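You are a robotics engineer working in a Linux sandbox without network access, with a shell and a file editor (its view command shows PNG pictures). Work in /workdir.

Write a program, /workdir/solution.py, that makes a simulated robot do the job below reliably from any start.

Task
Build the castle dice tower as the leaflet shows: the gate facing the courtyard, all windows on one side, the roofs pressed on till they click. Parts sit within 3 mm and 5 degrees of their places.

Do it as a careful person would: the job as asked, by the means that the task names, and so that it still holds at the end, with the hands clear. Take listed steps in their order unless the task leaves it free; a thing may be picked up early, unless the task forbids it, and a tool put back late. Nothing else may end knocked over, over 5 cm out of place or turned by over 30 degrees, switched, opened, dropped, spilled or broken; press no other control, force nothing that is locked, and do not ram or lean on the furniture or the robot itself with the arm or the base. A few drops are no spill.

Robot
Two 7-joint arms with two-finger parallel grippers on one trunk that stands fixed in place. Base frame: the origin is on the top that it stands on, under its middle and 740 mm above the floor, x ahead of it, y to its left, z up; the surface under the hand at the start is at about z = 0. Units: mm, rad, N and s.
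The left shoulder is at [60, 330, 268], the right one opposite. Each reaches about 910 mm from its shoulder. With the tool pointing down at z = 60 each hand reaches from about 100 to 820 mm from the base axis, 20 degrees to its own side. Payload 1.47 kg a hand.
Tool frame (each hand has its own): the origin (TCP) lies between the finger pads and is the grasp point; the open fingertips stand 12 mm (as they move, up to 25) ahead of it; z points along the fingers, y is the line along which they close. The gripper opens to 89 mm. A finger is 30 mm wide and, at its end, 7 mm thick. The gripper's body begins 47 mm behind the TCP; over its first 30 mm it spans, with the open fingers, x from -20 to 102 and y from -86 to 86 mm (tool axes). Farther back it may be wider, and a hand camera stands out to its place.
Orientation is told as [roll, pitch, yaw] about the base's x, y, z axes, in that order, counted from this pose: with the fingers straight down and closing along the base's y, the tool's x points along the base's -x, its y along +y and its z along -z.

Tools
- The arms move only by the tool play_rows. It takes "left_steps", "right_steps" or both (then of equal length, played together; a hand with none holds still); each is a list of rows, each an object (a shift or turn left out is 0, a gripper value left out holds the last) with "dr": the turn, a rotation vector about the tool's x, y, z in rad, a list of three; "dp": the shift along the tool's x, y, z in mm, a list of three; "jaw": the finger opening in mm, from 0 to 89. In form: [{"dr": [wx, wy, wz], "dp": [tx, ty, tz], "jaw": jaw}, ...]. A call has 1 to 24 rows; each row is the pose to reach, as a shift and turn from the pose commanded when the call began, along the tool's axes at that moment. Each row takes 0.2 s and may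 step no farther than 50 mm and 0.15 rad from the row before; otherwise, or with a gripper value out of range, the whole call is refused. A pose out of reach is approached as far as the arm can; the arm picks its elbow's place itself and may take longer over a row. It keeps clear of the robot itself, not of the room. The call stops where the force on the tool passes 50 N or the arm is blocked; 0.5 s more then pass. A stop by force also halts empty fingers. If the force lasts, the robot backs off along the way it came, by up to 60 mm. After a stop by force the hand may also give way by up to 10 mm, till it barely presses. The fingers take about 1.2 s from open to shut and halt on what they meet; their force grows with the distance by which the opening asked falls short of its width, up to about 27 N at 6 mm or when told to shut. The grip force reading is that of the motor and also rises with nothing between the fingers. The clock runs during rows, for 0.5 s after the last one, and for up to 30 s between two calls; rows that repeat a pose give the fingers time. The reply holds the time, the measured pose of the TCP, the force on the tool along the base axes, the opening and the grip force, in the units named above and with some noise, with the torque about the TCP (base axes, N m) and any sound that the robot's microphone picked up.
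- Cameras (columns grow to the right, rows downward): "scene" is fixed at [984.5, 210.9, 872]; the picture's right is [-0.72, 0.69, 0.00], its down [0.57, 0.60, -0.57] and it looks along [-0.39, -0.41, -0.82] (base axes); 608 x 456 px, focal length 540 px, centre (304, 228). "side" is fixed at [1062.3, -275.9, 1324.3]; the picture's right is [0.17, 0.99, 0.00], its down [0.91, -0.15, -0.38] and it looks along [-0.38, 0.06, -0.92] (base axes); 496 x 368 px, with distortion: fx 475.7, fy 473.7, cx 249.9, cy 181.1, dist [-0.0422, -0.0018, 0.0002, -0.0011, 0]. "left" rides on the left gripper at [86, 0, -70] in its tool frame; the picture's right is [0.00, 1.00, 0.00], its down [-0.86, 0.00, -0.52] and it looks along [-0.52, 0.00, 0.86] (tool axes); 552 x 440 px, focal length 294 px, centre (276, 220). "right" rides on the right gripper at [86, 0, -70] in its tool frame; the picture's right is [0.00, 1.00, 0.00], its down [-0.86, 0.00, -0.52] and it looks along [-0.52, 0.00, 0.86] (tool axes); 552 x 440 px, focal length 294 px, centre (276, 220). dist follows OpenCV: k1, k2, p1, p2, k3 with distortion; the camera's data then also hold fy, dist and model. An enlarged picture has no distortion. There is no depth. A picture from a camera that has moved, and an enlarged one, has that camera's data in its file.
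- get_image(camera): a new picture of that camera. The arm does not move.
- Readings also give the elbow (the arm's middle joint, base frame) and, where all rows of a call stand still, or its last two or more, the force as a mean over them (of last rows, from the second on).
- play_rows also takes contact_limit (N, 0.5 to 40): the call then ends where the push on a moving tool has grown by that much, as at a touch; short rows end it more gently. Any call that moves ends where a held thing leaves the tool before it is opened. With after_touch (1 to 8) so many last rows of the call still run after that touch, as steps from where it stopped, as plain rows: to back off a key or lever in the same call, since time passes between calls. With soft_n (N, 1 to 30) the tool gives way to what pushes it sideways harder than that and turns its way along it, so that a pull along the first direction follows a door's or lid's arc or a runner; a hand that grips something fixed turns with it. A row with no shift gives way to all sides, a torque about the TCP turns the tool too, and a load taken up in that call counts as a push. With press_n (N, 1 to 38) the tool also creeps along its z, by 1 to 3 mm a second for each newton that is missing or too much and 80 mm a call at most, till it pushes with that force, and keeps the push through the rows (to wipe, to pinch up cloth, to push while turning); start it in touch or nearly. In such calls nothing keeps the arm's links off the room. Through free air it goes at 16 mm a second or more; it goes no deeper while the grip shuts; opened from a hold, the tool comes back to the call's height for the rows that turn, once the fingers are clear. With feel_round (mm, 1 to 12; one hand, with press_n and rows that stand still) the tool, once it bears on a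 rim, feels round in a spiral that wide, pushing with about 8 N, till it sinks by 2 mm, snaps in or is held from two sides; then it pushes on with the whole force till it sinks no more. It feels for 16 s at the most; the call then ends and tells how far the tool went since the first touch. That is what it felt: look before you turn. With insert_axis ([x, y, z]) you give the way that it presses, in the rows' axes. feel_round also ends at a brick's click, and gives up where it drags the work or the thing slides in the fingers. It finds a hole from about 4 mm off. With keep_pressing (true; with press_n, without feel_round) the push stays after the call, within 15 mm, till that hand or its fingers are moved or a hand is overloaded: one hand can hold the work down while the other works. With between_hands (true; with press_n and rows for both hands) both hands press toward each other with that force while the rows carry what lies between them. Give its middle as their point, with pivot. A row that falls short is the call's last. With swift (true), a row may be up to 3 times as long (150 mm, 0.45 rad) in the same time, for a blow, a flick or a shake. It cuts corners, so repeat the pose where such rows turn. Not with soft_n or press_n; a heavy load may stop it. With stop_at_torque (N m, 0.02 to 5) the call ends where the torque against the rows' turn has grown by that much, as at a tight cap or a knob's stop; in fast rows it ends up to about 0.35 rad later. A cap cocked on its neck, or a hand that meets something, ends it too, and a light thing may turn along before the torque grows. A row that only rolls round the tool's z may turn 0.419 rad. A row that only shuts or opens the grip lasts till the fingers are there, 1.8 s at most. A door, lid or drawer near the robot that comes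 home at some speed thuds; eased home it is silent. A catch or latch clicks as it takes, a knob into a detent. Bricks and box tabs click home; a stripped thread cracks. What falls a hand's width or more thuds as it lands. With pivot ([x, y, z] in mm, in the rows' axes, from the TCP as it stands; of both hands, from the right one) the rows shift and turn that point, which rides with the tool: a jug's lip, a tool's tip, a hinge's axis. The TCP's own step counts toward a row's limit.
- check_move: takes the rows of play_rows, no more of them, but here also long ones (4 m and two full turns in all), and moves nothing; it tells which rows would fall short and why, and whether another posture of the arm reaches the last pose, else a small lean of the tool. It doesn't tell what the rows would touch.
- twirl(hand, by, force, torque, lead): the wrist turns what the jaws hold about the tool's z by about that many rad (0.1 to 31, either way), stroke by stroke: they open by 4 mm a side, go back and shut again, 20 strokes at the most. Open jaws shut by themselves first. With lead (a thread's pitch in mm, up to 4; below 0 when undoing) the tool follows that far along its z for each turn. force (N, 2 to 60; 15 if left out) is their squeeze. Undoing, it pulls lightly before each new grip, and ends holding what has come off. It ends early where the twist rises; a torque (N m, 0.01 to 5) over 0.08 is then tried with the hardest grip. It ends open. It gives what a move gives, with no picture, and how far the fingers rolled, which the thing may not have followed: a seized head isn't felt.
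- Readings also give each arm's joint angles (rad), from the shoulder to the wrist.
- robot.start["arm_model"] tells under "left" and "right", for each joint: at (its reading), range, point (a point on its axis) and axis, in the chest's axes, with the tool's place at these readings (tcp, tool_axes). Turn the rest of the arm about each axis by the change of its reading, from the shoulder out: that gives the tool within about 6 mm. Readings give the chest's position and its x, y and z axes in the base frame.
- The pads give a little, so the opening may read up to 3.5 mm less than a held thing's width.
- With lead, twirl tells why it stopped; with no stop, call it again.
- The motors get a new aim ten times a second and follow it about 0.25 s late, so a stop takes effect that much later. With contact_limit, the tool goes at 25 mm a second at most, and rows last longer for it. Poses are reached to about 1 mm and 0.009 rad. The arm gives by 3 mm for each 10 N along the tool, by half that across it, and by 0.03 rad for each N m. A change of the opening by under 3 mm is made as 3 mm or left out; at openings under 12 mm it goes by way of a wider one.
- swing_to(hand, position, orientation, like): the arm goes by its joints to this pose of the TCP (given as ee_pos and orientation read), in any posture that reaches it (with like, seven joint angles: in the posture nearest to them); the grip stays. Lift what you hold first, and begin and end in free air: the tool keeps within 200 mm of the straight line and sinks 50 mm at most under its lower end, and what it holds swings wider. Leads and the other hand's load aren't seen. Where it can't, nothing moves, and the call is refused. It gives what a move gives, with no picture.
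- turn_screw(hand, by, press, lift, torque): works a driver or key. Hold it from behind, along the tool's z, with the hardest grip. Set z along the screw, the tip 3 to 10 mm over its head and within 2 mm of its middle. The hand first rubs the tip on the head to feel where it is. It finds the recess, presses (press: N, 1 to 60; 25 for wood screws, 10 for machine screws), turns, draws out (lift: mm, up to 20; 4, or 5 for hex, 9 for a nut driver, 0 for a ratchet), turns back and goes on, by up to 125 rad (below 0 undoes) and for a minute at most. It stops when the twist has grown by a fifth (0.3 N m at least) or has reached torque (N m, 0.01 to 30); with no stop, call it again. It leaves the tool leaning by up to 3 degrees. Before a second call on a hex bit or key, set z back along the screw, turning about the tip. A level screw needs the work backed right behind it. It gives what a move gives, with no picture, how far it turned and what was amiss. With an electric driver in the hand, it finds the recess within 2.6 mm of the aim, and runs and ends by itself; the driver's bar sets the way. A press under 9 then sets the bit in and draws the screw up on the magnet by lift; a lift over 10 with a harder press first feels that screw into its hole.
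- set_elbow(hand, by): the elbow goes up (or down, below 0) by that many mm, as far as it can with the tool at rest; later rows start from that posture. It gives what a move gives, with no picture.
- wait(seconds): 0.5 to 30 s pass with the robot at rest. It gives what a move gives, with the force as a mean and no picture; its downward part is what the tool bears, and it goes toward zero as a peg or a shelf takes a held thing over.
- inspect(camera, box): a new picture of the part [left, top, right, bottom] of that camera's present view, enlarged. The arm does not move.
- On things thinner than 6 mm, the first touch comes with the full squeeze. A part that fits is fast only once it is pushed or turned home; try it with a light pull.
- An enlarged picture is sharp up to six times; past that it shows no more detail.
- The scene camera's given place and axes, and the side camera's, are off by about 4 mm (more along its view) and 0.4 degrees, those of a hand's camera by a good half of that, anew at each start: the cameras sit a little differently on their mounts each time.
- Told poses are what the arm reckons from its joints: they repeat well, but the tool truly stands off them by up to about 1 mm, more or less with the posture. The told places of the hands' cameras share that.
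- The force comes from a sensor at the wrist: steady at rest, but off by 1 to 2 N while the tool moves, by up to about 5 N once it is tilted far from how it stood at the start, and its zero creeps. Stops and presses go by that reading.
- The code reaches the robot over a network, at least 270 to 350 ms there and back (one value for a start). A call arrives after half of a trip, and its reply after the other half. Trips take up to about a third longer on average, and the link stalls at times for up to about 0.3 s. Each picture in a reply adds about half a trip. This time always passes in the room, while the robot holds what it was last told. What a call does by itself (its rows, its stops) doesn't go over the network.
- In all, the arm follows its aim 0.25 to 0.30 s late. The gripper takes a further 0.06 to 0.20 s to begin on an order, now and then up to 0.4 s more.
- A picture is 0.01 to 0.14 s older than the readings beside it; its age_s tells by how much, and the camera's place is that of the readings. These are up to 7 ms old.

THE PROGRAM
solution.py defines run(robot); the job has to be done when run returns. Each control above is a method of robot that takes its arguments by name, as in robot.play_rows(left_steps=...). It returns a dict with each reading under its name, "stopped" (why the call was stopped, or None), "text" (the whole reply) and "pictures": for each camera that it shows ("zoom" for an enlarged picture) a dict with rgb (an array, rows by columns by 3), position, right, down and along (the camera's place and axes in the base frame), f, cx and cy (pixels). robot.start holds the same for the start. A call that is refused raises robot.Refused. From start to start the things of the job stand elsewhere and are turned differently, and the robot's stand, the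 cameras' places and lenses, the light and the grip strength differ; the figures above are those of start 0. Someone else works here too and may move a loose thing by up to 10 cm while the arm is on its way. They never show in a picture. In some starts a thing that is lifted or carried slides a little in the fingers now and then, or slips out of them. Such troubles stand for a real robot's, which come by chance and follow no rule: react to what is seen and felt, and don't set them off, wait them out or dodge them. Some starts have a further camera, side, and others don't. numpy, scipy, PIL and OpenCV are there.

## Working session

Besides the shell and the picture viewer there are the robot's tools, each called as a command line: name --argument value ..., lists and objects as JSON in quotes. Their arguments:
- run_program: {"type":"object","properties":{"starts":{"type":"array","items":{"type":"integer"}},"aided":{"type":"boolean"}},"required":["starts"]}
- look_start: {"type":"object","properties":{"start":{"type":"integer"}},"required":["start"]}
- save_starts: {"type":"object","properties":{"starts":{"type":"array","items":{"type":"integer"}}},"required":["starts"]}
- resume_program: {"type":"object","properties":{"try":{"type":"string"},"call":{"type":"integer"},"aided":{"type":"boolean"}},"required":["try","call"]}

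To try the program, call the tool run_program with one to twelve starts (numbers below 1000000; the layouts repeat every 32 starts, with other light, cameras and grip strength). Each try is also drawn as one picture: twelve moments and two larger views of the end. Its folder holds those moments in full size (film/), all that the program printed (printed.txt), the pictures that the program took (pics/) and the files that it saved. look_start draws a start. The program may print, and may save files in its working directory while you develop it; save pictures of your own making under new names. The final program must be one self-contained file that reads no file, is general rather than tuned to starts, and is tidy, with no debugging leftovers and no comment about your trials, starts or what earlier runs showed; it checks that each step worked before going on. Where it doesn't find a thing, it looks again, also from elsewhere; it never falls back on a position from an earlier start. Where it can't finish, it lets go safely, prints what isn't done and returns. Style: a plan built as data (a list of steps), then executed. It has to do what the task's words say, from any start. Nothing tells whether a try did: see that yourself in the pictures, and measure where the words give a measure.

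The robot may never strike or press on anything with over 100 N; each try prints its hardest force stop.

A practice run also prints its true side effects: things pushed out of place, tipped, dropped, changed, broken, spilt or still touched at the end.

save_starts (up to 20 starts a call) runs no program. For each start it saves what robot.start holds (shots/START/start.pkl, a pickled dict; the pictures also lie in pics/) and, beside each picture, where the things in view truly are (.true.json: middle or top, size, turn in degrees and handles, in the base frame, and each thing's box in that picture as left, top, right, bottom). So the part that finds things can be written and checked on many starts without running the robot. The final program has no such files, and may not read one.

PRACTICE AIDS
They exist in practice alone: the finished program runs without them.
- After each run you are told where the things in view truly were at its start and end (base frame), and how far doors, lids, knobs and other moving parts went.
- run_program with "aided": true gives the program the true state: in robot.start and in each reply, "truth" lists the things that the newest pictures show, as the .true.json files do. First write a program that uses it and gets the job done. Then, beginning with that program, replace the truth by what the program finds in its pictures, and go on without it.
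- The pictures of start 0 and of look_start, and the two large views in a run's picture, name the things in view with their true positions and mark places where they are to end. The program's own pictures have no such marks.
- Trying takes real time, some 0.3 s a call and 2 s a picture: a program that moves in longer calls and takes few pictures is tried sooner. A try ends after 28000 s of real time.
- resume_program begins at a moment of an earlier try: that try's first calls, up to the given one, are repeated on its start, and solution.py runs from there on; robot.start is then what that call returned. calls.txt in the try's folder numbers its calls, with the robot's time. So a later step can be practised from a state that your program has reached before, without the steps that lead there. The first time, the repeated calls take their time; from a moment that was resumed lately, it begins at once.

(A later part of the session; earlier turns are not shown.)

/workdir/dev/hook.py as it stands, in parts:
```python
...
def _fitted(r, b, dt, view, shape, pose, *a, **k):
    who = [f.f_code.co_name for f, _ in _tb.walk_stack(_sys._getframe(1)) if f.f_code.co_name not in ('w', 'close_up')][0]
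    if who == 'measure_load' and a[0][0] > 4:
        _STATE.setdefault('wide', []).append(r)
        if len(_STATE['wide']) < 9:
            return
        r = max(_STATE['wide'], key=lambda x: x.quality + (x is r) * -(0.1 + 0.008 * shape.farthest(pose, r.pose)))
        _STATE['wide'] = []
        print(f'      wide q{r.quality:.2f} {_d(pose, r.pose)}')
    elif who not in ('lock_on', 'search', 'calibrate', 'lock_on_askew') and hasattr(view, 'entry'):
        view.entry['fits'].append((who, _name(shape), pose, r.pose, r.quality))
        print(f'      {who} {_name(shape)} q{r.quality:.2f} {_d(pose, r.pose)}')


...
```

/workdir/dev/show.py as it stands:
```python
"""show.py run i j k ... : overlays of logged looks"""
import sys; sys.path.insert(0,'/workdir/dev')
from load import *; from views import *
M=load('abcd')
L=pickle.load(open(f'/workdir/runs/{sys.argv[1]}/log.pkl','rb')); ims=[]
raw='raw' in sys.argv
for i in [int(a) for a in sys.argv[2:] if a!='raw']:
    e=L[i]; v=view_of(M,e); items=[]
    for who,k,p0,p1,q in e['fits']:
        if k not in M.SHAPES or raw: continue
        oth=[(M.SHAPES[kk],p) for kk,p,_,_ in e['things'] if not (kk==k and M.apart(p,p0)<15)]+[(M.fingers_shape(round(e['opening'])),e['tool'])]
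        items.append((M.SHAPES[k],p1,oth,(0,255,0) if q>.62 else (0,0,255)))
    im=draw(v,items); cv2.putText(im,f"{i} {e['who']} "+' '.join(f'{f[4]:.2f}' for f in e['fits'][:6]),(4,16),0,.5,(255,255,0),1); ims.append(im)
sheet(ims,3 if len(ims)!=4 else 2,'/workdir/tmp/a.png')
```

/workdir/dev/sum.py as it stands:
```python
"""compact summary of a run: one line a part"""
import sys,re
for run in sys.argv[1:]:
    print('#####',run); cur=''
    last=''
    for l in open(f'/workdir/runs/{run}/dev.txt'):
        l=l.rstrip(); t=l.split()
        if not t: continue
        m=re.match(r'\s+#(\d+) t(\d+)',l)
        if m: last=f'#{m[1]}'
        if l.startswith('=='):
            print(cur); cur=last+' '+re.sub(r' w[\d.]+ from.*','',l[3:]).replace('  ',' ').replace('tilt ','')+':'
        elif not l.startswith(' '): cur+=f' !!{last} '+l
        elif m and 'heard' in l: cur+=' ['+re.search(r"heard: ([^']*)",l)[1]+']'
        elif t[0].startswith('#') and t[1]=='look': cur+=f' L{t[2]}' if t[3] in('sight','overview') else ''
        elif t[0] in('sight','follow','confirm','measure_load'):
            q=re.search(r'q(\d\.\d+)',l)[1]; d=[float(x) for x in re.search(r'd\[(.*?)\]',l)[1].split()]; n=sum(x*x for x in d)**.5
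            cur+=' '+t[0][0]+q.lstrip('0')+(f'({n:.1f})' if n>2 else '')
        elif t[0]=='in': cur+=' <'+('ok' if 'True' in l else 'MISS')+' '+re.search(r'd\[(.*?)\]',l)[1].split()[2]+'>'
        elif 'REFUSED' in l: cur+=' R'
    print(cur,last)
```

```bash
cd /workdir && export OMP_NUM_THREADS=1; cp -r src tmp/src_024; python dev/sum.py 024_start49 024_start51 | cut -c1-520
```

```text
##### 024_start49
 L0 L2 L7
#17 pillar right c0.3 0>0: L17 s.84 m.61 f.94 <MISS -1.27> m.75 f.93 <ok -7.86> f.97 c.74
#62 pillar right c0.0 0>0: L21 s.83 m.61 f.90 <ok -7.65> f.94 c.69
#83 short rampart RELAY left c0.3 0>0: L24 s.93 m.75
#103 short rampart right c0.3 0>0: L26 s.83 m.66 f.94 <ok -6.04> f.96 c.91
#125 long rampart right c0.0 0>0: L29 s.88 m.78 f.95 <ok -6.44> f.98 c.95
#146 long rampart left c0.8 8>8: L32 s.96 m.80 f.94 <MISS 4.87> m.73(2.5) f.97 <ok -5.59> f.98 c.95
#176 gatehouse right c0.5 0>0: L36 s.97 !!#187 fetch: the gatehouse slipped out of the fingers f.95 L38
#192 gatehouse right c1.2 0>0: L41 s.98 m.82 f.85 <ok -5.88> f.81 c.94
#216 beige storey right c0.2 1>0: L44 s.99 m.31 f.94 <ok -6.04> f.79 c.97
#236 purple storey right c0.2 1>0: L47 s.02 s.30 !!#239 fetch: the purple storey is not where it was f.91 L49
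#246 purple storey right c0.2 0>0: L51 s.91 m.78 f.99 <ok -6.48> f.93 c.98
#267 crown right c0.1 0>0: L54 s.82 m.78 f1.00 <ok -6.69> f.85 c.84
#287 roof left c4.4 35>83: L57 s.75(2.7) m.81 f.84 m.80 f.84 <ok -4.5> f.80 c.90
#311 roof left c0.1 0>0: L61 s.78 m.62 f.81 m.59 f.77 <ok -4.74> f.84 c.86
#334 roof right c0.3 0>0: L65 s.74(2.7) m.56 f.81 m.58 f.80 <MISS -1.33> m.56 f.82 <MISS -1.16> m.63 f.83 <ok -4.86> f.88 c.73
#374 roof right c0.1 0>0: L71 s.70 s.70 m.70 f.72 m.64 f.66 <ok -5.07> f.75 c.61 [snap] [snap] [snap] [snap]
#429 red pennant right c0.0 3>0: L75 s.76(3.6) m.33(4.7) f.69 m.56 f.69 <ok -5.41> [thud] [thud, thud] f.74 c.01 !!#451 fetch: the red pennant does not sit right f.88 L80 L81 L82 L83 L84 L85 L86 L87 L88 L89 L90 L91 L92 L93 !!#500 fetch: the red pennant cannot be found f.88 L95 L96 L97 L98 L99 L100 L101 L102 L103 L104 L105 L106 L107 L108 !!#547 fetch: the red pennant cannot be found f.88 L110 L111 L112 L113 L114 L115 L116 L117 L118 L119 L120 L121 L122 L123 !!#594 fetch: the red pennant cannot be found f.89 L125 L126
##### 024_start51
 L0 L2 L4
#15 pillar right c0.3 0>0: L10 s.84 m.88 f1.00 <ok -6.19> f.95 c.82
#44 pillar right c0.0 0>0: L13 s.86 m.59 f.99 <ok -6.88> f.92 c.82
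#66 short rampart right c0.3 7>8: L16 s.94(2.3) m.70 f1.00 <ok -5.88> f.96 c.97
#89 long rampart right c0.0 0>0: L19 s.96 m.80 f.97 <ok -6.19> f.97 c.98
#111 long rampart right c0.3 0>0: L22 s.94 !!#120 fetch: the long rampart slipped out of the fingers f.96 L24
#125 long rampart right c0.4 0>0: L25 s.76(5.1) m.66 f.97 <ok -6.43> f.96 c.98
#148 gatehouse right c0.0 0>0: L28 s1.00
#151 gatehouse right c0.0 0>0: L29 s1.00 m.85 f1.00 <ok -5.96> f.97 c.89
#171 beige storey right c0.3 7>8: L32 s.97 m.87 f.97 <ok -5.9> f.96 c.90
#191 purple storey right c0.0 0>0: L35 s1.00 m.86 f1.00 <ok -6.44> f.85 c.98
#211 crown right c0.1 0>0: L38 s.94 m.85 f1.00 <ok -6.82> f.98 c.88
#231 roof right c4.1 20>98: L41 s.87(3.2) m.69 f.87 m.61 f.89 <ok -5.16> f.90 c.84
#256 roof left c3.9 34>82: L45 s.85(4.1) m.69 f.87 m.66 f.93 <MISS -0.86> m.65 f.92 <ok -4.56> f.92 c.93
#287 roof right c1.0 7>7: L50 s.82 m.46 f.91 m.45 f.86 <ok -3.82> f.92 c.85
#310 roof right c0.1 0>0: L54 s.88 m.55 f.87 m.57 f.81 <ok -4.71> f.89 c.85 [snap] [snap] [snap] [snap]
#364 red pennant right c2.3 11>8: L58 s.62(3.0) s.85(5.0) !!#372 fetch: the fingers did not get hold of the red pennant f.77 L60
#379 red pennant right c1.1 10>15: L62 s.70(3.9) s.80(11.9) m.52 f.72 m.43 f.66 <MISS 0.21> m.39 f.67 <MISS 0.25> m.47 f.66 <MISS 0.44> m.45 f.68 <MISS 0.39> m.41 f.71 <MISS 0.32> m.49 f.74 <MISS 0.5> m.38 f.66 <MISS -0.03> m.49 f.67 <MISS 0.25> m.51 f.70 <MISS -0.39> m.53 f.77 <MISS -0.61> !!#465 fetch: the red pennant does not go into its place !!#467 let_go: the right arm finds no clear way
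#467 red pennant right c1.8 14>8: L74 s.67 s.61(2.4)
#468 red pennant right c1.4 2>8: L75 s.50 s.74(12.4)
#471 red pennant NO WAY: !!#471 fetch: no hand reaches it with its fingertips !!#474 let_go: the right arm finds no clear way L76 L77
#478 red pennant left c0.3 3>0: L81 s.00 !!#488 fetch: the red pennant is not where it was !!#493 let_go: the right arm finds no clear way L82 L83 L87 L91 L95 L99 L100 L101 L105 L109 L113 L114 L118 !!#557 fetch: the red pennant cannot be found !!#563 let_go: the right arm finds no clear way L122 L123 L127 L131 L135 L139 L140 L141 L145 L149
#612 red pennant NO WAY: !!#623 fetch: no grip suited the red pennant where it lay !!#626 let_go: the right arm finds no clear way L151 L152 L156 L160 L164 L168 L169 L170 L174 L178 L182 L183
#684 red pennant right c0.1 3>0: L184 s.34 s.68(6.1) !!#687 fetch: the red pennant is not where it was !!#690 let_go: the right arm finds no clear way L185 L186 L190 L194
#706 red pennant NO WAY: !!#715 fetch: no grip suited the red pennant where it lay !!#716 let_go: the right arm finds no clear way !!#716 Not done: fetch red pennant, turn red pennant, fetch yellow pennant, turn yellow pennant, check castle !!#716 peak MB 674 cpu 322 #716
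```

```bash
cd /workdir && export OMP_NUM_THREADS=1 && python dev/sum.py 024_start57 024_start60 024_start46 024_start33 024_start65 024_start68 | grep -E "####|MISS|!!|penn|turn" | cut -c1-300
```

```text
##### 024_start57
#72 short rampart right c0.0 0>0: L22 s.90 m.46(2.7) f.99 <MISS 4.19> m.71 f.99 <MISS 0.36> m.69 f.99 <ok -4.8> f.99 c.87
#242 roof right c3.6 34>82: L46 s.80(2.3) R m.65 f.85 m.57 f.91 <MISS -1.17> m.53 f.91 <ok -5.71> f.82 c.86
#276 roof left c4.0 34>82: L51 s.79(2.2) R m.63 f.69 m.61 f.65 <MISS -1.41> m.60 f.67 <MISS -1.24> m.62 f.67 <ok -5.87> f.73 c.74
#319 roof right c1.1 7>7: L58 s.77 m.64 f.84 m.69 f.82 <MISS -1.37> m.66 f.82 <MISS -0.39> m.65 f.80 <ok -4.61> f.86 c.77
#355 roof right c0.0 0>0: L64 s.81 m.69 f.81 m.66 f.71 <MISS -0.94> m.69 f.68 <ok -4.35> f.77 c.88 [snap] [snap] [snap] [snap]
#420 red pennant right c0.3 4>0: L69 s.75 m.57 f.73 m.61 f.74 <ok -13.53> f.73 c.74
#440 turn 59.6 right c0.4 by 60 0: f.66 c.72 f.74 c.68
#452 yellow pennant right c1.2 19>23: L75 s.74 m.57 f.75 m.45 f.71 <ok -13.03> f.75 c.61
#474 turn 59.1 right c0.4 by 59 0: f.64 c.72 f.80 c.69 f.89 !!#493 The castle is built. !!#493 peak MB 990 cpu 129 #493
##### 024_start60
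#88 long rampart right c0.0 0>0: L24 s.91 m.65(2.7) f.79 <MISS 1.91> m.69 f.90 <MISS 4.01> m.81 f.93 <ok -6.64> f.84 c.91
#237 roof left c3.5 42>75: L45 s.60(3.1) s.55 !!#242 fetch: the roof is not where it was f.90
#246 roof left c3.1 42>75: L47 s.82(3.4) R m.66 f.87 m.71 f.88 <MISS 0.42> m.67 f.89 <MISS 0.85> m.63 f.88 <MISS 0.06> m.74 f.89 <ok -3.94> f.80 c.87
#287 roof right c1.1 8>8: L54 s.78 m.60 f.84 m.62 f.81 <MISS -0.79> m.60 f.83 <MISS -1.03> m.63 f.80 <ok -4.98> f.89 c.80
#415 red pennant right c2.2 11>7: L69 s.76(2.6)
#418 red pennant right c0.2 6>0: L70 s.80 m.58 f.71 m.59 f.72 <ok -15.84> f.65 c.75
#439 turn 60.6 left c1.0 by 61 0: f.70 c.70 f.78 c.79
#453 yellow pennant right c1.5 19>23: L76 s.78(2.3) m.51 f.67 m.63 f.72 <ok -13.75> f.66 c.75
#478 turn 57.9 left c1.0 by 58 0: f.71 c.84 f.81 c.71 f.90 !!#500 The castle is built. !!#500 peak MB 558 cpu 151 #500
##### 024_start46
#66 short rampart right c0.3 7>7: L18 s.89 m.70 f.96 <MISS 1.36> m.78 f.97 <ok -5.51> f.88 c.72
#353 red pennant right c1.2 4>8: L56 s.79(2.7) m.61 f.82 m.62 f.77 <MISS -0.15> m.51(3.1) f.80 <MISS -0.65> m.55(3.3) f.77 <MISS -0.52> m.53 f.77 <ok -13.32> f.73 c.66
#393 yellow pennant right c1.3 20>23: L63 s.74 m.59 f.67 m.51 f.67 <ok -14.03> f.74 c.72
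#413 turn 60.6 right c0.4 by 61 0: f.70 c.75 f.77 c.66 f.89 !!#433 The castle is built. !!#433 peak MB 994 cpu 107 #433
##### 024_start33
#239 roof right c0.0 0>0: L47 s.84 m.70 f.88 m.78 f.87 <MISS -0.8> m.76 f.87 <MISS -1.26> m.77 f.89 <MISS 0.14> m.77 f.84 <MISS -0.5> m.78 f.87 <ok -4.53> f.89 c.92
#362 red pennant right c0.2 3>0: L64 s.78 m.75(3.5) f.81 m.64 f.77 <ok -13.59> f.74 c.80
#381 turn -60.2 right c0.4 by -60 0: f.80 c.78 f.83 c.78
#393 yellow pennant right c1.6 20>23: L70 s.91 m.59 f.66 m.70 f.73 <ok -14.87> f.65 c.51
#415 turn 58.9 right c0.4 by 59 0: f.76 c.80 f.86 c.75 f.89 !!#434 The castle is built. !!#434 peak MB 650 cpu 111 #434
##### 024_start65
#112 long rampart right c0.0 0>0: L27 s.94 m.71(3.2) f.97 <MISS 2.16> m.68 f.95 <MISS 4.6> m.73 f.94 <ok -6.95> f.94 c.98
#159 gatehouse right c0.0 0>0: L33 s1.00 !!#168 fetch: the fingers did not get hold of the gatehouse f.94 L35
#257 roof right c4.1 27>90: L49 s.85(4.8) R m.89 f.83 m.80 f.88 <MISS -0.57> m.79 f.88 <MISS -0.59> m.81 f.87 <MISS 0.52> m.83 f.90 <ok -4.45> f.89 c.88
#321 roof right c0.1 0>0: L60 s.75 m.71 f.91 m.68 f.73 <MISS -1.18> m.72 f.73 <MISS -1.14> m.70 f.70 <ok -4.41> f.91 c.92
#405 red pennant right c0.3 3>0: L70 s.79(3.2) m.65(3.8) f.79 m.63 f.79 <ok -13.72> f.72 c.76
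#425 turn -59.9 right c0.4 by -60 0: f.76 c.78 f.82 c.76
#437 yellow pennant right c1.6 19>23: L76 s.77(2.4) m.59 f.72 m.57 f.60 <ok -13.72> f.75 c.50
#459 turn 60.4 right c0.4 by 60 0: f.71 c.70 f.78 c.76 f.88 !!#478 The castle is built. !!#478 peak MB 547 cpu 103 #478
##### 024_start68
#362 red pennant right c0.0 2>0: L61 s.73 m.66 f.86 m.65 f.81 <ok -14.07> f.80 c.82
#385 yellow pennant right c0.0 3>0: L65 s.83 m.47 f.89 m.46 f.85 <ok -13.88> f.80 c.79 f.93 !!#416 The castle is built. !!#416 peak MB 707 cpu 109 #416
```

```bash
cd /workdir && export OMP_NUM_THREADS=1 && awk '/== red pennant/{f=1} f{print; n++} n>48{exit}' runs/024_start49/dev.txt | cut -c1-200; python dev/show.py 024_start49 75 76 77 78; cp tmp/a.png tmp/b.png; python dev/show.py 024_start49 75 76 77 78 raw
```

```text
== red pennant  right c0.0 tilt 3>0 w4.7 from [466.2  113.96   3.96] h90.0 l2.8 to [ 632.08 -253.87   38.1 ] h-21.9 l0.1 (0s)
    #430 t863 r play_ move<travel n3  p[ 538.9 -154.   260.7] F[-0.4 -0.6  0.8] o0.0  
    #431 t865 r swing move<travel n1  p[466.  121.3 119.4] F[-0.5 -0.3  0.6] o0.0  
    #433 look 75 sight
      settled red pennant q0.76 d[0.08 0.08 0.04] r[ 0.11 -0.08  0.19]
      sight red pennant q0.76 d[1.6  3.23 0.34] r[1.49 0.83 0.25]
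      settled red pennant q0.45 d[ 1.63 -2.63 -0.18] r[-2.73 -1.82  1.36]
      settled red pennant q0.56 d[ 3.44  0.63 -0.42] r[ 0.61 -3.52 -1.3 ]
      settled red pennant q0.44 d[0.34 3.36 0.09] r[ 3.84 -0.53  0.03]
      settled red pennant q0.39 d[ 3.64 -0.11 -0.49] r[-0.01 -4.75  0.29]
      settled red pennant q0.53 d[-1.36  0.08  0.32] r[0.17 1.73 0.4 ]
      settled red pennant q0.21 d[-0.68  0.17  0.  ] r[0.46 1.03 0.14]
      settled red pennant q0.18 d[ 0.14 -0.42 -0.04] r[-0.82 -0.29  0.18]
      settled red pennant q0.15 d[ 0.31  0.18 -0.19] r[ 0.4  -0.71  0.02]
      settled red pennant q0.11 d[ 0.55  0.17 -0.12] r[-0.29 -0.46 -2.05]
      settled red pennant q0.11 d[0.14 0.04 0.16] r[ 0.04 -0.35 -0.14]
      settled red pennant q0.21 d[0.05 0.27 0.11] r[ 0.41  0.29 -0.3 ]
      settled red pennant q0.17 d[-0.72 -0.23 -0.02] r[-0.6   0.78 -0.23]
      settled red pennant q0.20 d[-0.19  0.28  0.32] r[ 0.61  0.35 -0.04]
      settled red pennant q0.08 d[ 0.19  0.09 -0.02] r[ 0.13 -0.11 -0.12]
      settled red pennant q0.06 d[0.09 0.01 0.07] r[-0.02 -0.13 -0.12]
      search red pennant 3s 0.56@463,118 0.53@463,115 0.45@463,117 0.44@463,117 0.39@463,114 0.21@465,71L
      seen red pennant [462.96 115.57   4.18] h90.3 l3.5
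    #434 t871 r play_ take<fetch n3  p[463.4 124.2 104.4] F[-0.1 -0.1  0.9] o16.6  
    #435 t875 r play_ take<fetch n13 {'contact_limit': 5} p[463.4 123.5  64.1] F[ 0.3 -0.4  0.6] o16.6  
    #436 t876 r play_ jaw<take n1  p[463.5 123.5  64.4] F[ 0.1 -0.7  0.6] o4.8  
    #437 t878 r play_ fetch<attempt n4  p[463.9 123.7 119.4] F[ 0.  -0.9  0.4] o4.8  
    #438 t881 r swing move<travel n1  p[ 636.4 -256.3  183.7] F[ 0.  -0.7  0.5] o4.8  
    #439 t882 r play_ move<travel n3  p[ 636.9 -254.9  153.4] F[ 0.2 -0.9  0.7] o4.8  
    #440 t884 r play_ mouth_seen<build_in n6 {'contact_limit': 4.0} p[ 636.9 -255.8  134.7] F[ 0.  -0.6  0.7] o4.8  
    #442 look 76 mouth_seen
      measure_load red pennant q0.33 d[ 4.73 -0.13 -0.19] r[ 0.42 -6.47  0.83]
      wide q0.45 d[-124.49   57.41  118.56] r[  0.38  -0.42 -90.41]
      holds d[-6.43 -0.13  0.38] r[0.63 3.85 0.92] in tool [-11.09   0.11  60.15]
      holds d[-0.11  0.    0.02] r[ 0.    0.14 -0.  ] in tool [-11.2    0.11  60.12]
      follow pillar q0.69 d[ 0.15 -0.31 -0.06] r[-0.    0.   -0.16]
    #443 t889 r play_ mouth_seen<build_in n5 {'contact_limit': 4.0} p[ 638.1 -256.3  121.2] F[-0.4 -1.   0.8] o4.8  
    #445 look 77 mouth_seen
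      measure_load red pennant q0.56 d[0.01 0.07 0.01] r[ 0.02  0.06 -0.95]
      wide q0.49 d[-5.3   0.32 14.02] r[0.51 3.64 1.22]
      holds d[0.01 0.07 0.01] r[ 0.02  0.06 -0.95] in tool [-11.19   0.04  60.11]
      holds d[ 0.11  0.   -0.02] r[ 0.   -0.14  0.  ] in tool [-11.08   0.04  60.13]
      follow pillar q0.69 d[ 0.08 -0.26 -0.21] r[-0.    0.    0.06]
    #446 t892 r play_ aim<drop_in n3 {'contact_limit': 4.0} p[ 639.2 -256.8  115.7] F[ 0.1 -0.3  0.6] o4.8  
         rel d[ 1.16 -0.43  3.09] r[-0.01  0.09 -0.02]
    #447 t894 r play_ aim<drop_in n3 {'contact_limit': 4.0} p[ 638.9 -255.3  116.7] F[ 0.2 -1.   0.8] o4.8  
         rel d[0.63 0.19 4.07] r[-0.63 -0.19 -0.07]
    #448 t895 r play_ aim<drop_in n3 {'contact_limit': 4.0} p[ 637.7 -256.   116.5] F[ 0.2 -0.7  0.9] o4.8  
         rel d[-1.02 -0.05  3.95] r[ 0.16  0.55 -0.12]
```

View /workdir/tmp/b.png

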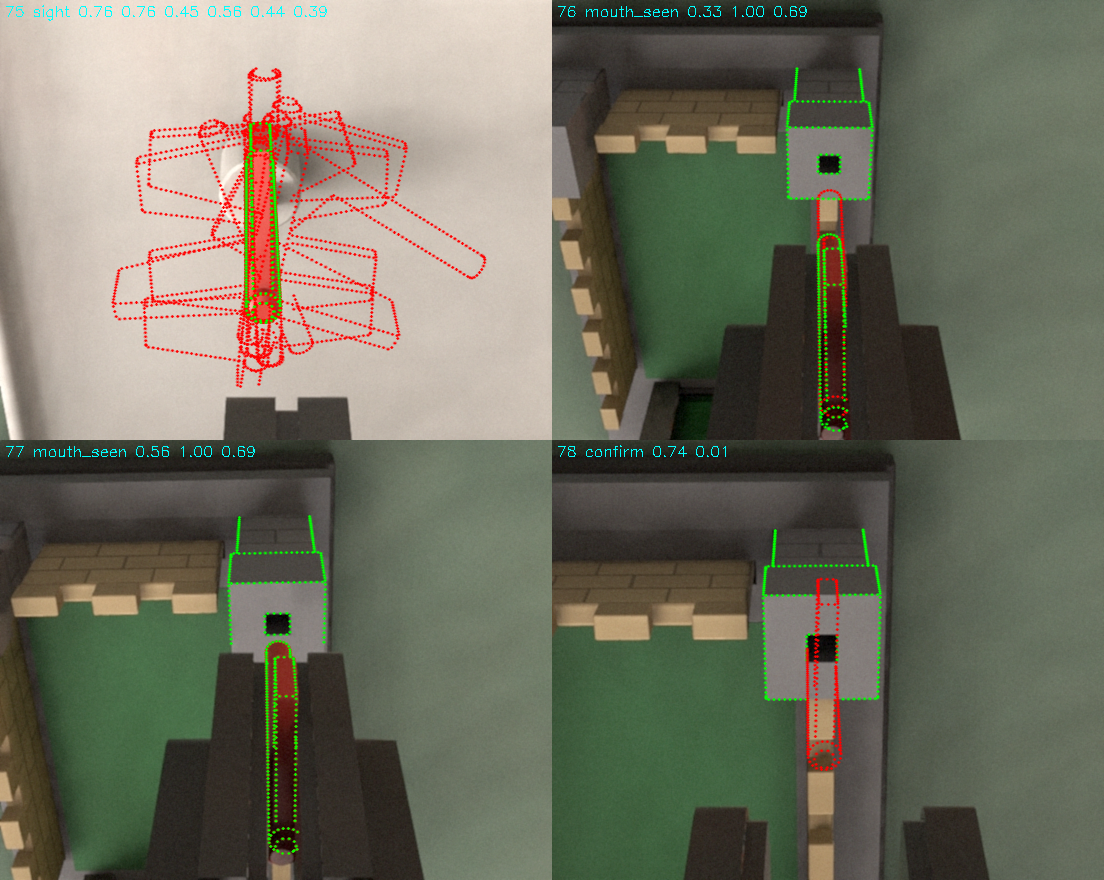

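View /workdir/tmp/a.png

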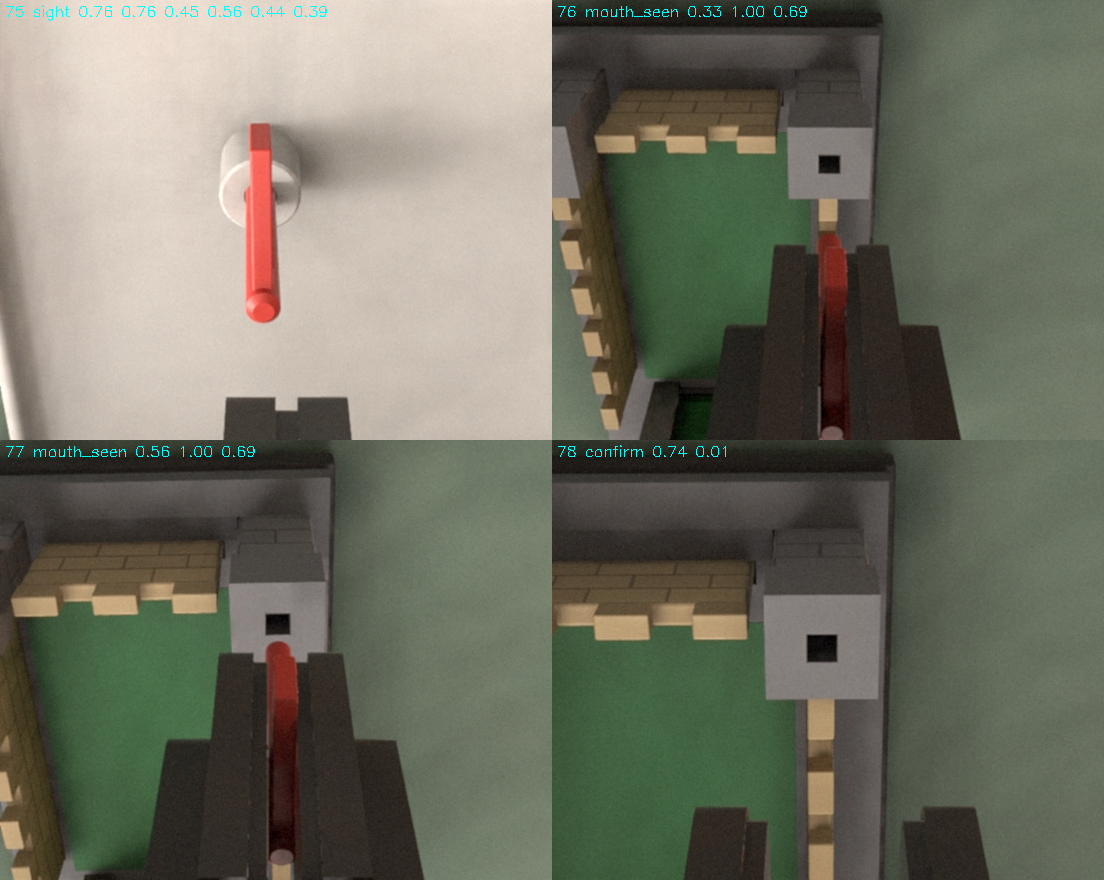

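```bash
cd /workdir && export OMP_NUM_THREADS=1 && sed -i "s/('lock_on', 'search', 'calibrate', 'lock_on_askew')/('lock_on', 'settled', 'search', 'calibrate', 'lock_on_askew')/" dev/hook.py && sed -i "s/if k not in M.SHAPES or raw: continue/if k not in M.SHAPES or raw or who=='settled': continue/" dev/show.py && awk '/== red pennant/{f=1} f&&!/settled/{print; n++} n>62{exit}' runs/024_start51/dev.txt | cut -c1-200; python dev/show.py 024_start51 58 59 62 63 64 65 ; cp tmp/a.png tmp/b.png; python dev/show.py 024_start51 58 59 62 63 64 65 raw
```

```text
== red pennant  right c2.3 tilt 11>8 w4.7 from [178.96 126.3    4.22] h134.8 l3.4 to [387.68 -23.57  37.81] h-134.8 l0.1 (1s)
    #365 t712 r play_ move<travel n3  p[483.8  53.  254.2] F[ 0.  -0.2  0.4] o0.0  
    #366 t716 r swing move<travel n1  p[167.2 137.  118.3] F[0.  0.  0.3] o0.0  
    #368 look 58 sight
      sight red pennant q0.62 d[-2.23  1.85  0.95] r[1.34 4.06 0.65]
      search red pennant 2s 0.64@179,124 0.43@178,125 0.40@178,124 0.32@161,142 0.22@166,139 0.24@182,120L
      sight red pennant q0.85 d[ 1.48 -0.07  4.78] r[-0.2  -4.46 -0.  ]
      seen red pennant [177.78 124.99   9.82] h135.4 l2.9
    #369 t723 r play_ take<fetch n3  p[167.2 135.4 109.3] F[-0.1  0.1  0.3] o16.8  
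    #370 t725 r play_ take<fetch n13 {'contact_limit': 5} p[167.2 135.9  90.7] F[0.1 0.2 0.3] o16.8  
    #371 t726 r play_ jaw<take n1  p[167.2 136.   90.8] F[0.  0.1 0.4] o16.8  
    #372 t727 r play_ take<fetch n4  p[167.4 136.1 145.7] F[-0.2 -0.2  0.5] o16.8  
fetch: the fingers did not get hold of the red pennant
    #373 t731 r swing move<travel n1  p[514.3  44.6 285.4] F[-0.2  0.3  0.1] o16.8  
    #374 t733 r play_ jaw<hover_over n1  p[514.   44.9 285.2] F[-0.1  0.   0.4] o88.8  
    #376 look 59 check
      follow courtyard q0.77 d[ 0.38 -0.53  0.15] r[ 0.    0.   -0.13]
      is_gone roof q0.83 d[-2.08  0.44  0.3 ] r[ 0.04 -0.18 -0.32]
      is_gone roof q0.82 d[ 0.87 -2.31 -0.6 ] r[0.07 0.1  0.32]
      is_gone roof q0.98 d[-1.73  1.71 -0.43] r[-0.12 -0.08  0.04]
      is_gone roof q0.89 d[ 0.12 -1.83  0.45] r[ 0.1  -0.   -0.06]
      is_gone short rampart q0.91 d[-0.38 -0.03 -0.11] r[-0.    0.03  0.09]
      is_gone pillar q0.82 d[ 0.35 -0.2   0.03] r[ 0.01 -0.02 -0.13]
   snapshot 376
    #377 t739 r swing move<park n1  p[ 331.3 -499.6  330. ] F[-0.2 -0.4  0.3] o88.8  
    #378 t741 l swing move<travel n1  p[197.8  82.6 284.9] F[-0.4 -0.4  0. ] o29.0  
    #379 t743 l play_ jaw<hover_over n1  p[198.3  82.9 285. ] F[-0.3 -0.2  0. ] o88.8  
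    #381 look 60 overview
      is_gone white tray q0.97 d[ 0.15 -0.32 -0.08] r[0.05 0.16 0.1 ]
      is_gone yellow pennant q0.74 d[0.36 2.15 0.01] r[ 0.63 -0.12  0.55]
      candidates red pennant q0.64 d[-1.25  2.43  0.46] r[ 1.13  2.45 -0.32]
      search red pennant 1s 0.70@169,141 0.69@177,125 0.64@178,124 0.58@168,142 0.55@171,138 0.54@175,128
    #382 look 61 take_stock
      take_stock red pennant q0.33 d[-1.17 -0.24  0.01] r[0.13 0.47 5.79]
      candidates red pennant q0.87 d[-0.84  2.68  0.42] r[1.58 1.68 0.45]
      search red pennant 3s 0.87@178,124 0.87@178,124 0.56@177,126 0.53@177,125 0.34@164,139 0.24@169,141
      seen red pennant [177.62 123.84   4.66] h135.2 l5.1
== red pennant  right c1.1 tilt 10>15 w4.7 from [177.62 123.84   4.66] h135.2 l5.1 to [386.97 -23.28  37.96] h-74.9 l0.1 (1s)
    #383 t753 r play_ jaw<approach n1  p[ 330.7 -500.5  329.8] F[0.  0.1 0.3] o16.8  
    #384 t756 l swing move<park n1  p[329.6 500.3 330. ] F[0.  0.  0.1] o88.8  
    #385 t758 r swing move<travel n1  p[ 403.  -176.7  257. ] F[ 0.2 -0.1  0.7] o16.8  
    #386 t760 r swing move<travel n1  p[174.  129.1 119.2] F[0.1 0.6 0.5] o16.8  
    #388 look 62 sight
      sight red pennant q0.70 d[ 3.81 -0.76 -0.19] r[-0.41 -3.06  0.31]
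      search red pennant 3s 0.39@174,129 0.35@174,128 0.31@174,128 0.29@173,129 0.29@172,130 0.18@203,98L
      sight red pennant q0.80 d[-11.6   -0.31   2.47] r[-0.37 13.75  0.08]
      seen red pennant [175.47 127.03   4.12] h135.5 l2.0
    #389 t769 r play_ take<fetch n3  p[174.2 129.5 103.9] F[-0.2 -0.3  0.3] o16.8  
    #390 t772 r play_ take<fetch n13 {'contact_limit': 5} p[173.6 128.8  63.8] F[-0.6 -0.1 -0.1] o16.8  
    #391 t774 r play_ jaw<take n1  p[173.7 128.9  63.9] F[-0.2  0.1  0.2] o5.0  
    #392 t776 r play_ fetch<attempt n4  p[174.6 128.2 119.8] F[ 0.  -0.2  0.2] o5.0  
    #393 t781 r swing move<travel n1  p[387.5 -24.5 152.7] F[0.  0.1 0.2] o5.0  
    #394 t783 r play_ mouth_seen<build_in n6 {'contact_limit': 4.0} p[387.  -24.  133.7] F[-0.1  0.2  0.3] o5.0  
    #396 look 63 mouth_seen
      measure_load red pennant q0.52 d[1.02 0.2  0.06] r[-0.05 -0.84 -0.38]
      wide q0.42 d[-48.8  114.29 118.31] r[  0.38   0.26 -60.11]
      holds d[1.02 0.2  0.06] r[-0.05 -0.84 -0.38] in tool [-15.07  -0.19  57.84]
      holds d[ 0. -0.  0.] r[-0. -0. -0.] in tool [-15.07  -0.19  57.84]
      follow pillar q0.72 d[-0.01 -0.5  -0.04] r[ 0.  -0.  -0.3]
    #397 t787 r play_ mouth_seen<build_in n5 {'contact_limit': 4.0} p[387.4 -24.  119. ] F[0.1 0.4 0.3] o5.0  
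    #399 look 64 mouth_seen
      measure_load red pennant q0.43 d[-0.15 -0.28 -0.01] r[-0.29  0.02  0.08]
      wide q0.32 d[-0.99 -0.06  8.87] r[-0.07  5.43  0.03]
```

View /workdir/tmp/b.png

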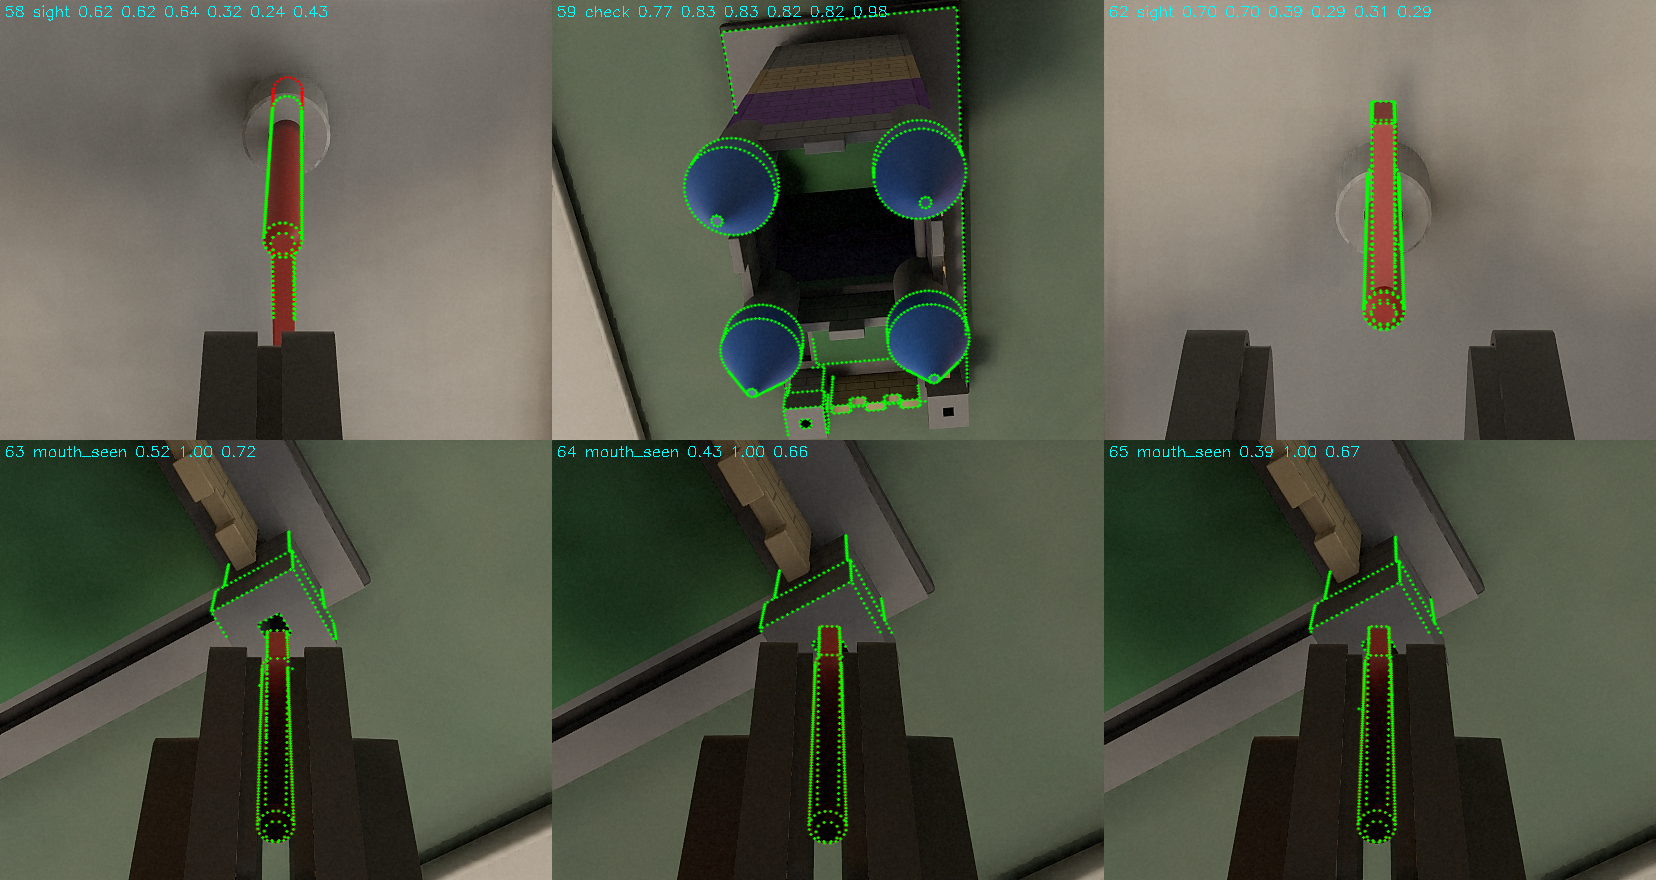

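View /workdir/tmp/a.png

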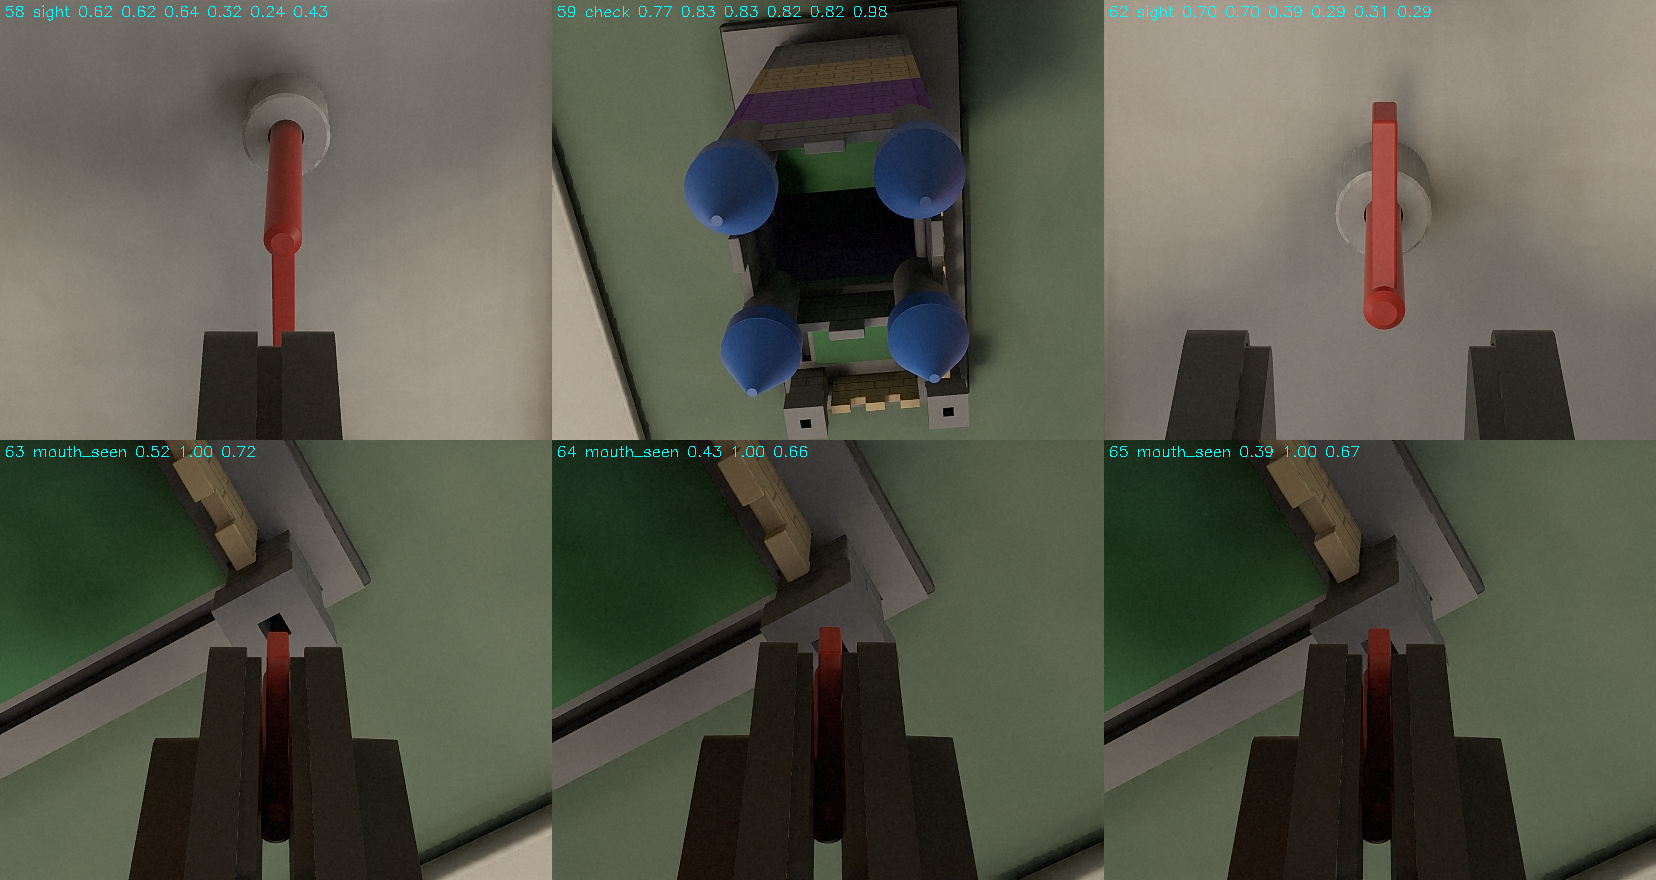

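```bash
cd /workdir && export OMP_NUM_THREADS=1 && awk '/#397 t/{f=1} f&&/in red|holds|drop_in<|follow/{print; n++} /#468/{exit}' runs/024_start51/dev.txt | cut -c1-170 | grep -v "d\[ *-\?0\. \+-\?0\. \+-\?0\.\]" | head -60; python dev/big.py 024_start51 70
```

```text
      holds d[-0.15 -0.28 -0.01] r[-0.29  0.02  0.08] in tool [-15.22   0.08  57.81]
      follow pillar q0.66 d[ 0.06  0.4  -0.1 ] r[ 0.   -0.   -0.17]
    #401 t793 r play_ drop_in<build_in n24 {'contact_limit': 2.0} p[387.6 -22.9 111.8] F[-0.5  0.4  0.8] o5.0  stopped in row 7 (right hand): the force on the tool change
   in red pennant attempt 0 False d[-0.67  0.06  0.21] r[-0.59 -0.3   0.21]
      holds d[ 0.67 -0.1   0.05] r[-0.12 -0.55 -0.07] in tool [-14.56   0.19  57.93]
      follow pillar q0.67 d[ 0.36 -0.55 -0.09] r[ 0.   -0.   -0.16]
    #407 t802 r play_ drop_in<build_in n24 {'contact_limit': 2.0} p[387.3 -23.4 111.7] F[0.1 0.2 0.9] o5.0  stopped in row 6 (right hand): the force on the tool changed b
   in red pennant attempt 1 False d[0.02 0.15 0.25] r[0.16 0.09 0.08]
      holds d[ 0.25 -0.12  0.03] r[-0.18 -0.2   0.01] in tool [-14.31   0.31  57.96]
      follow pillar q0.66 d[ 0.21  0.04 -0.06] r[ 0.   -0.    0.11]
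    #414 t812 r play_ drop_in<build_in n24 {'contact_limit': 2.0} p[386.6 -22.2 111.8] F[0.2 0.2 0.9] o5.0  stopped in row 6 (right hand): the force on the tool changed b
   in red pennant attempt 2 False d[-0.54  0.21  0.44] r[ 0.37 -0.46 -0.45]
      holds d[-0.06  0.   -0.12] r[-0.  0.  0.] in tool [-14.39   0.31  58.06]
      holds d[ 0.34 -0.02  0.02] r[-0.01 -0.36 -0.06] in tool [-14.05   0.34  58.12]
      follow pillar q0.68 d[-0.38 -0.21 -0.05] r[ 0.   -0.   -0.02]
    #422 t824 r play_ drop_in<build_in n24 {'contact_limit': 2.0} p[387.2 -23.5 111.8] F[-0.1  0.   0.7] o5.0  stopped in row 7 (right hand): the force on the tool change
   in red pennant attempt 3 False d[ 0.15 -0.18  0.39] r[ 0.14 -0.07  0.07]
      holds d[-0.04 -0.   -0.09] r[-0.  0. -0.] in tool [-14.11   0.34  58.2 ]
      holds d[ 0.63  0.03 -0.  ] r[ 0.02 -0.66 -0.05] in tool [-13.5    0.32  58.34]
      follow pillar q0.71 d[ 0.01  0.01 -0.01] r[ 0.   -0.   -0.09]
    #428 t833 r play_ drop_in<build_in n24 {'contact_limit': 2.0} p[386.8 -23.5 111.8] F[-0.1  0.   0.4] o5.0  stopped in row 6 (right hand): the force on the tool change
   in red pennant attempt 4 False d[-0.38 -1.    0.32] r[-0.3   0.23  0.15]
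      holds d[-0.01 -0.   -0.01] r[-0.  0.  0.] in tool [-13.51   0.32  58.35]
      holds d[-0.48  0.01  0.05] r[ 0.04  0.52 -0.  ] in tool [-13.97   0.3   58.2 ]
      follow pillar q0.74 d[ 0.26 -0.13 -0.05] r[ 0.   -0.   -0.07]
    #435 t843 r play_ drop_in<build_in n24 {'contact_limit': 2.0} p[389.  -22.7 111.9] F[ 0.2 -0.2  0.5] o5.0  stopped in row 6 (right hand): the force on the tool change
   in red pennant attempt 5 False d[-0.24  1.54  0.5 ] r[-0.09  0.24  0.01]
      holds d[-0.09 -0.   -0.19] r[0. 0. 0.] in tool [-14.1    0.3   58.37]
      holds d[ 0.6  -0.02 -0.01] r[-0.04 -0.69 -0.11] in tool [-13.51   0.32  58.51]
      follow pillar q0.66 d[ 0.05  0.03 -0.07] r[ 0.   -0.   -0.07]
    #442 t854 r play_ drop_in<build_in n24 {'contact_limit': 2.0} p[387.9 -21.  111.5] F[0.  0.  0.9] o5.0  stopped in row 7 (right hand): the force on the tool changed b
   in red pennant attempt 6 False d[-2.47  1.24 -0.03] r[0.14 0.36 0.01]
      holds d[ 0.17 -0.01  0.02] r[-0.03 -0.2  -0.09] in tool [-13.35   0.34  58.53]
      follow pillar q0.67 d[-0.02  0.2  -0.06] r[ 0.   -0.    0.09]
    #448 t863 r play_ drop_in<build_in n24 {'contact_limit': 2.0} p[388.6 -25.3 111.7] F[0.4 0.1 0.7] o5.0  stopped in row 7 (right hand): the force on the tool changed b
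   in red pennant attempt 7 False d[1.99 0.24 0.25] r[-0.56  0.1  -0.05]
      holds d[ 0.61 -0.01 -0.16] r[-0.02 -1.36 -0.18] in tool [-12.78   0.36  58.82]
      holds d[ 2.86  0.06 -0.21] r[ 0.07 -3.72 -0.03] in tool [-10.01   0.36  59.56]
      follow pillar q0.70 d[ 0.03 -0.47  0.01] r[ 0.   -0.    0.13]
    #456 t875 r play_ drop_in<build_in n24 {'contact_limit': 2.0} p[386.9 -23.7 111.4] F[0.5 0.  1. ] o5.0  stopped in row 8 (right hand): the force on the tool changed b
   in red pennant attempt 8 False d[-0.86 -0.58 -0.39] r[ 0.2  -0.62 -0.28]
      holds d[-0.33  0.08  0.06] r[0.12 0.52 0.13] in tool [-10.33   0.27  59.46]
      holds d[ 0.33  0.01 -0.03] r[ 0.01 -0.43 -0.  ] in tool [-10.01   0.27  59.53]
      follow pillar q0.77 d[0.02 0.19 0.15] r[ 0.  -0.   0.2]
    #464 t887 r play_ drop_in<build_in n24 {'contact_limit': 2.0} p[389.5 -25.7 111.3] F[ 0.1 -0.1  1. ] o5.0  stopped in row 7 (right hand): the force on the tool change
   in red pennant attempt 9 False d[ 1.37  1.36 -0.61] r[ 0.03 -0.25 -0.13]
```

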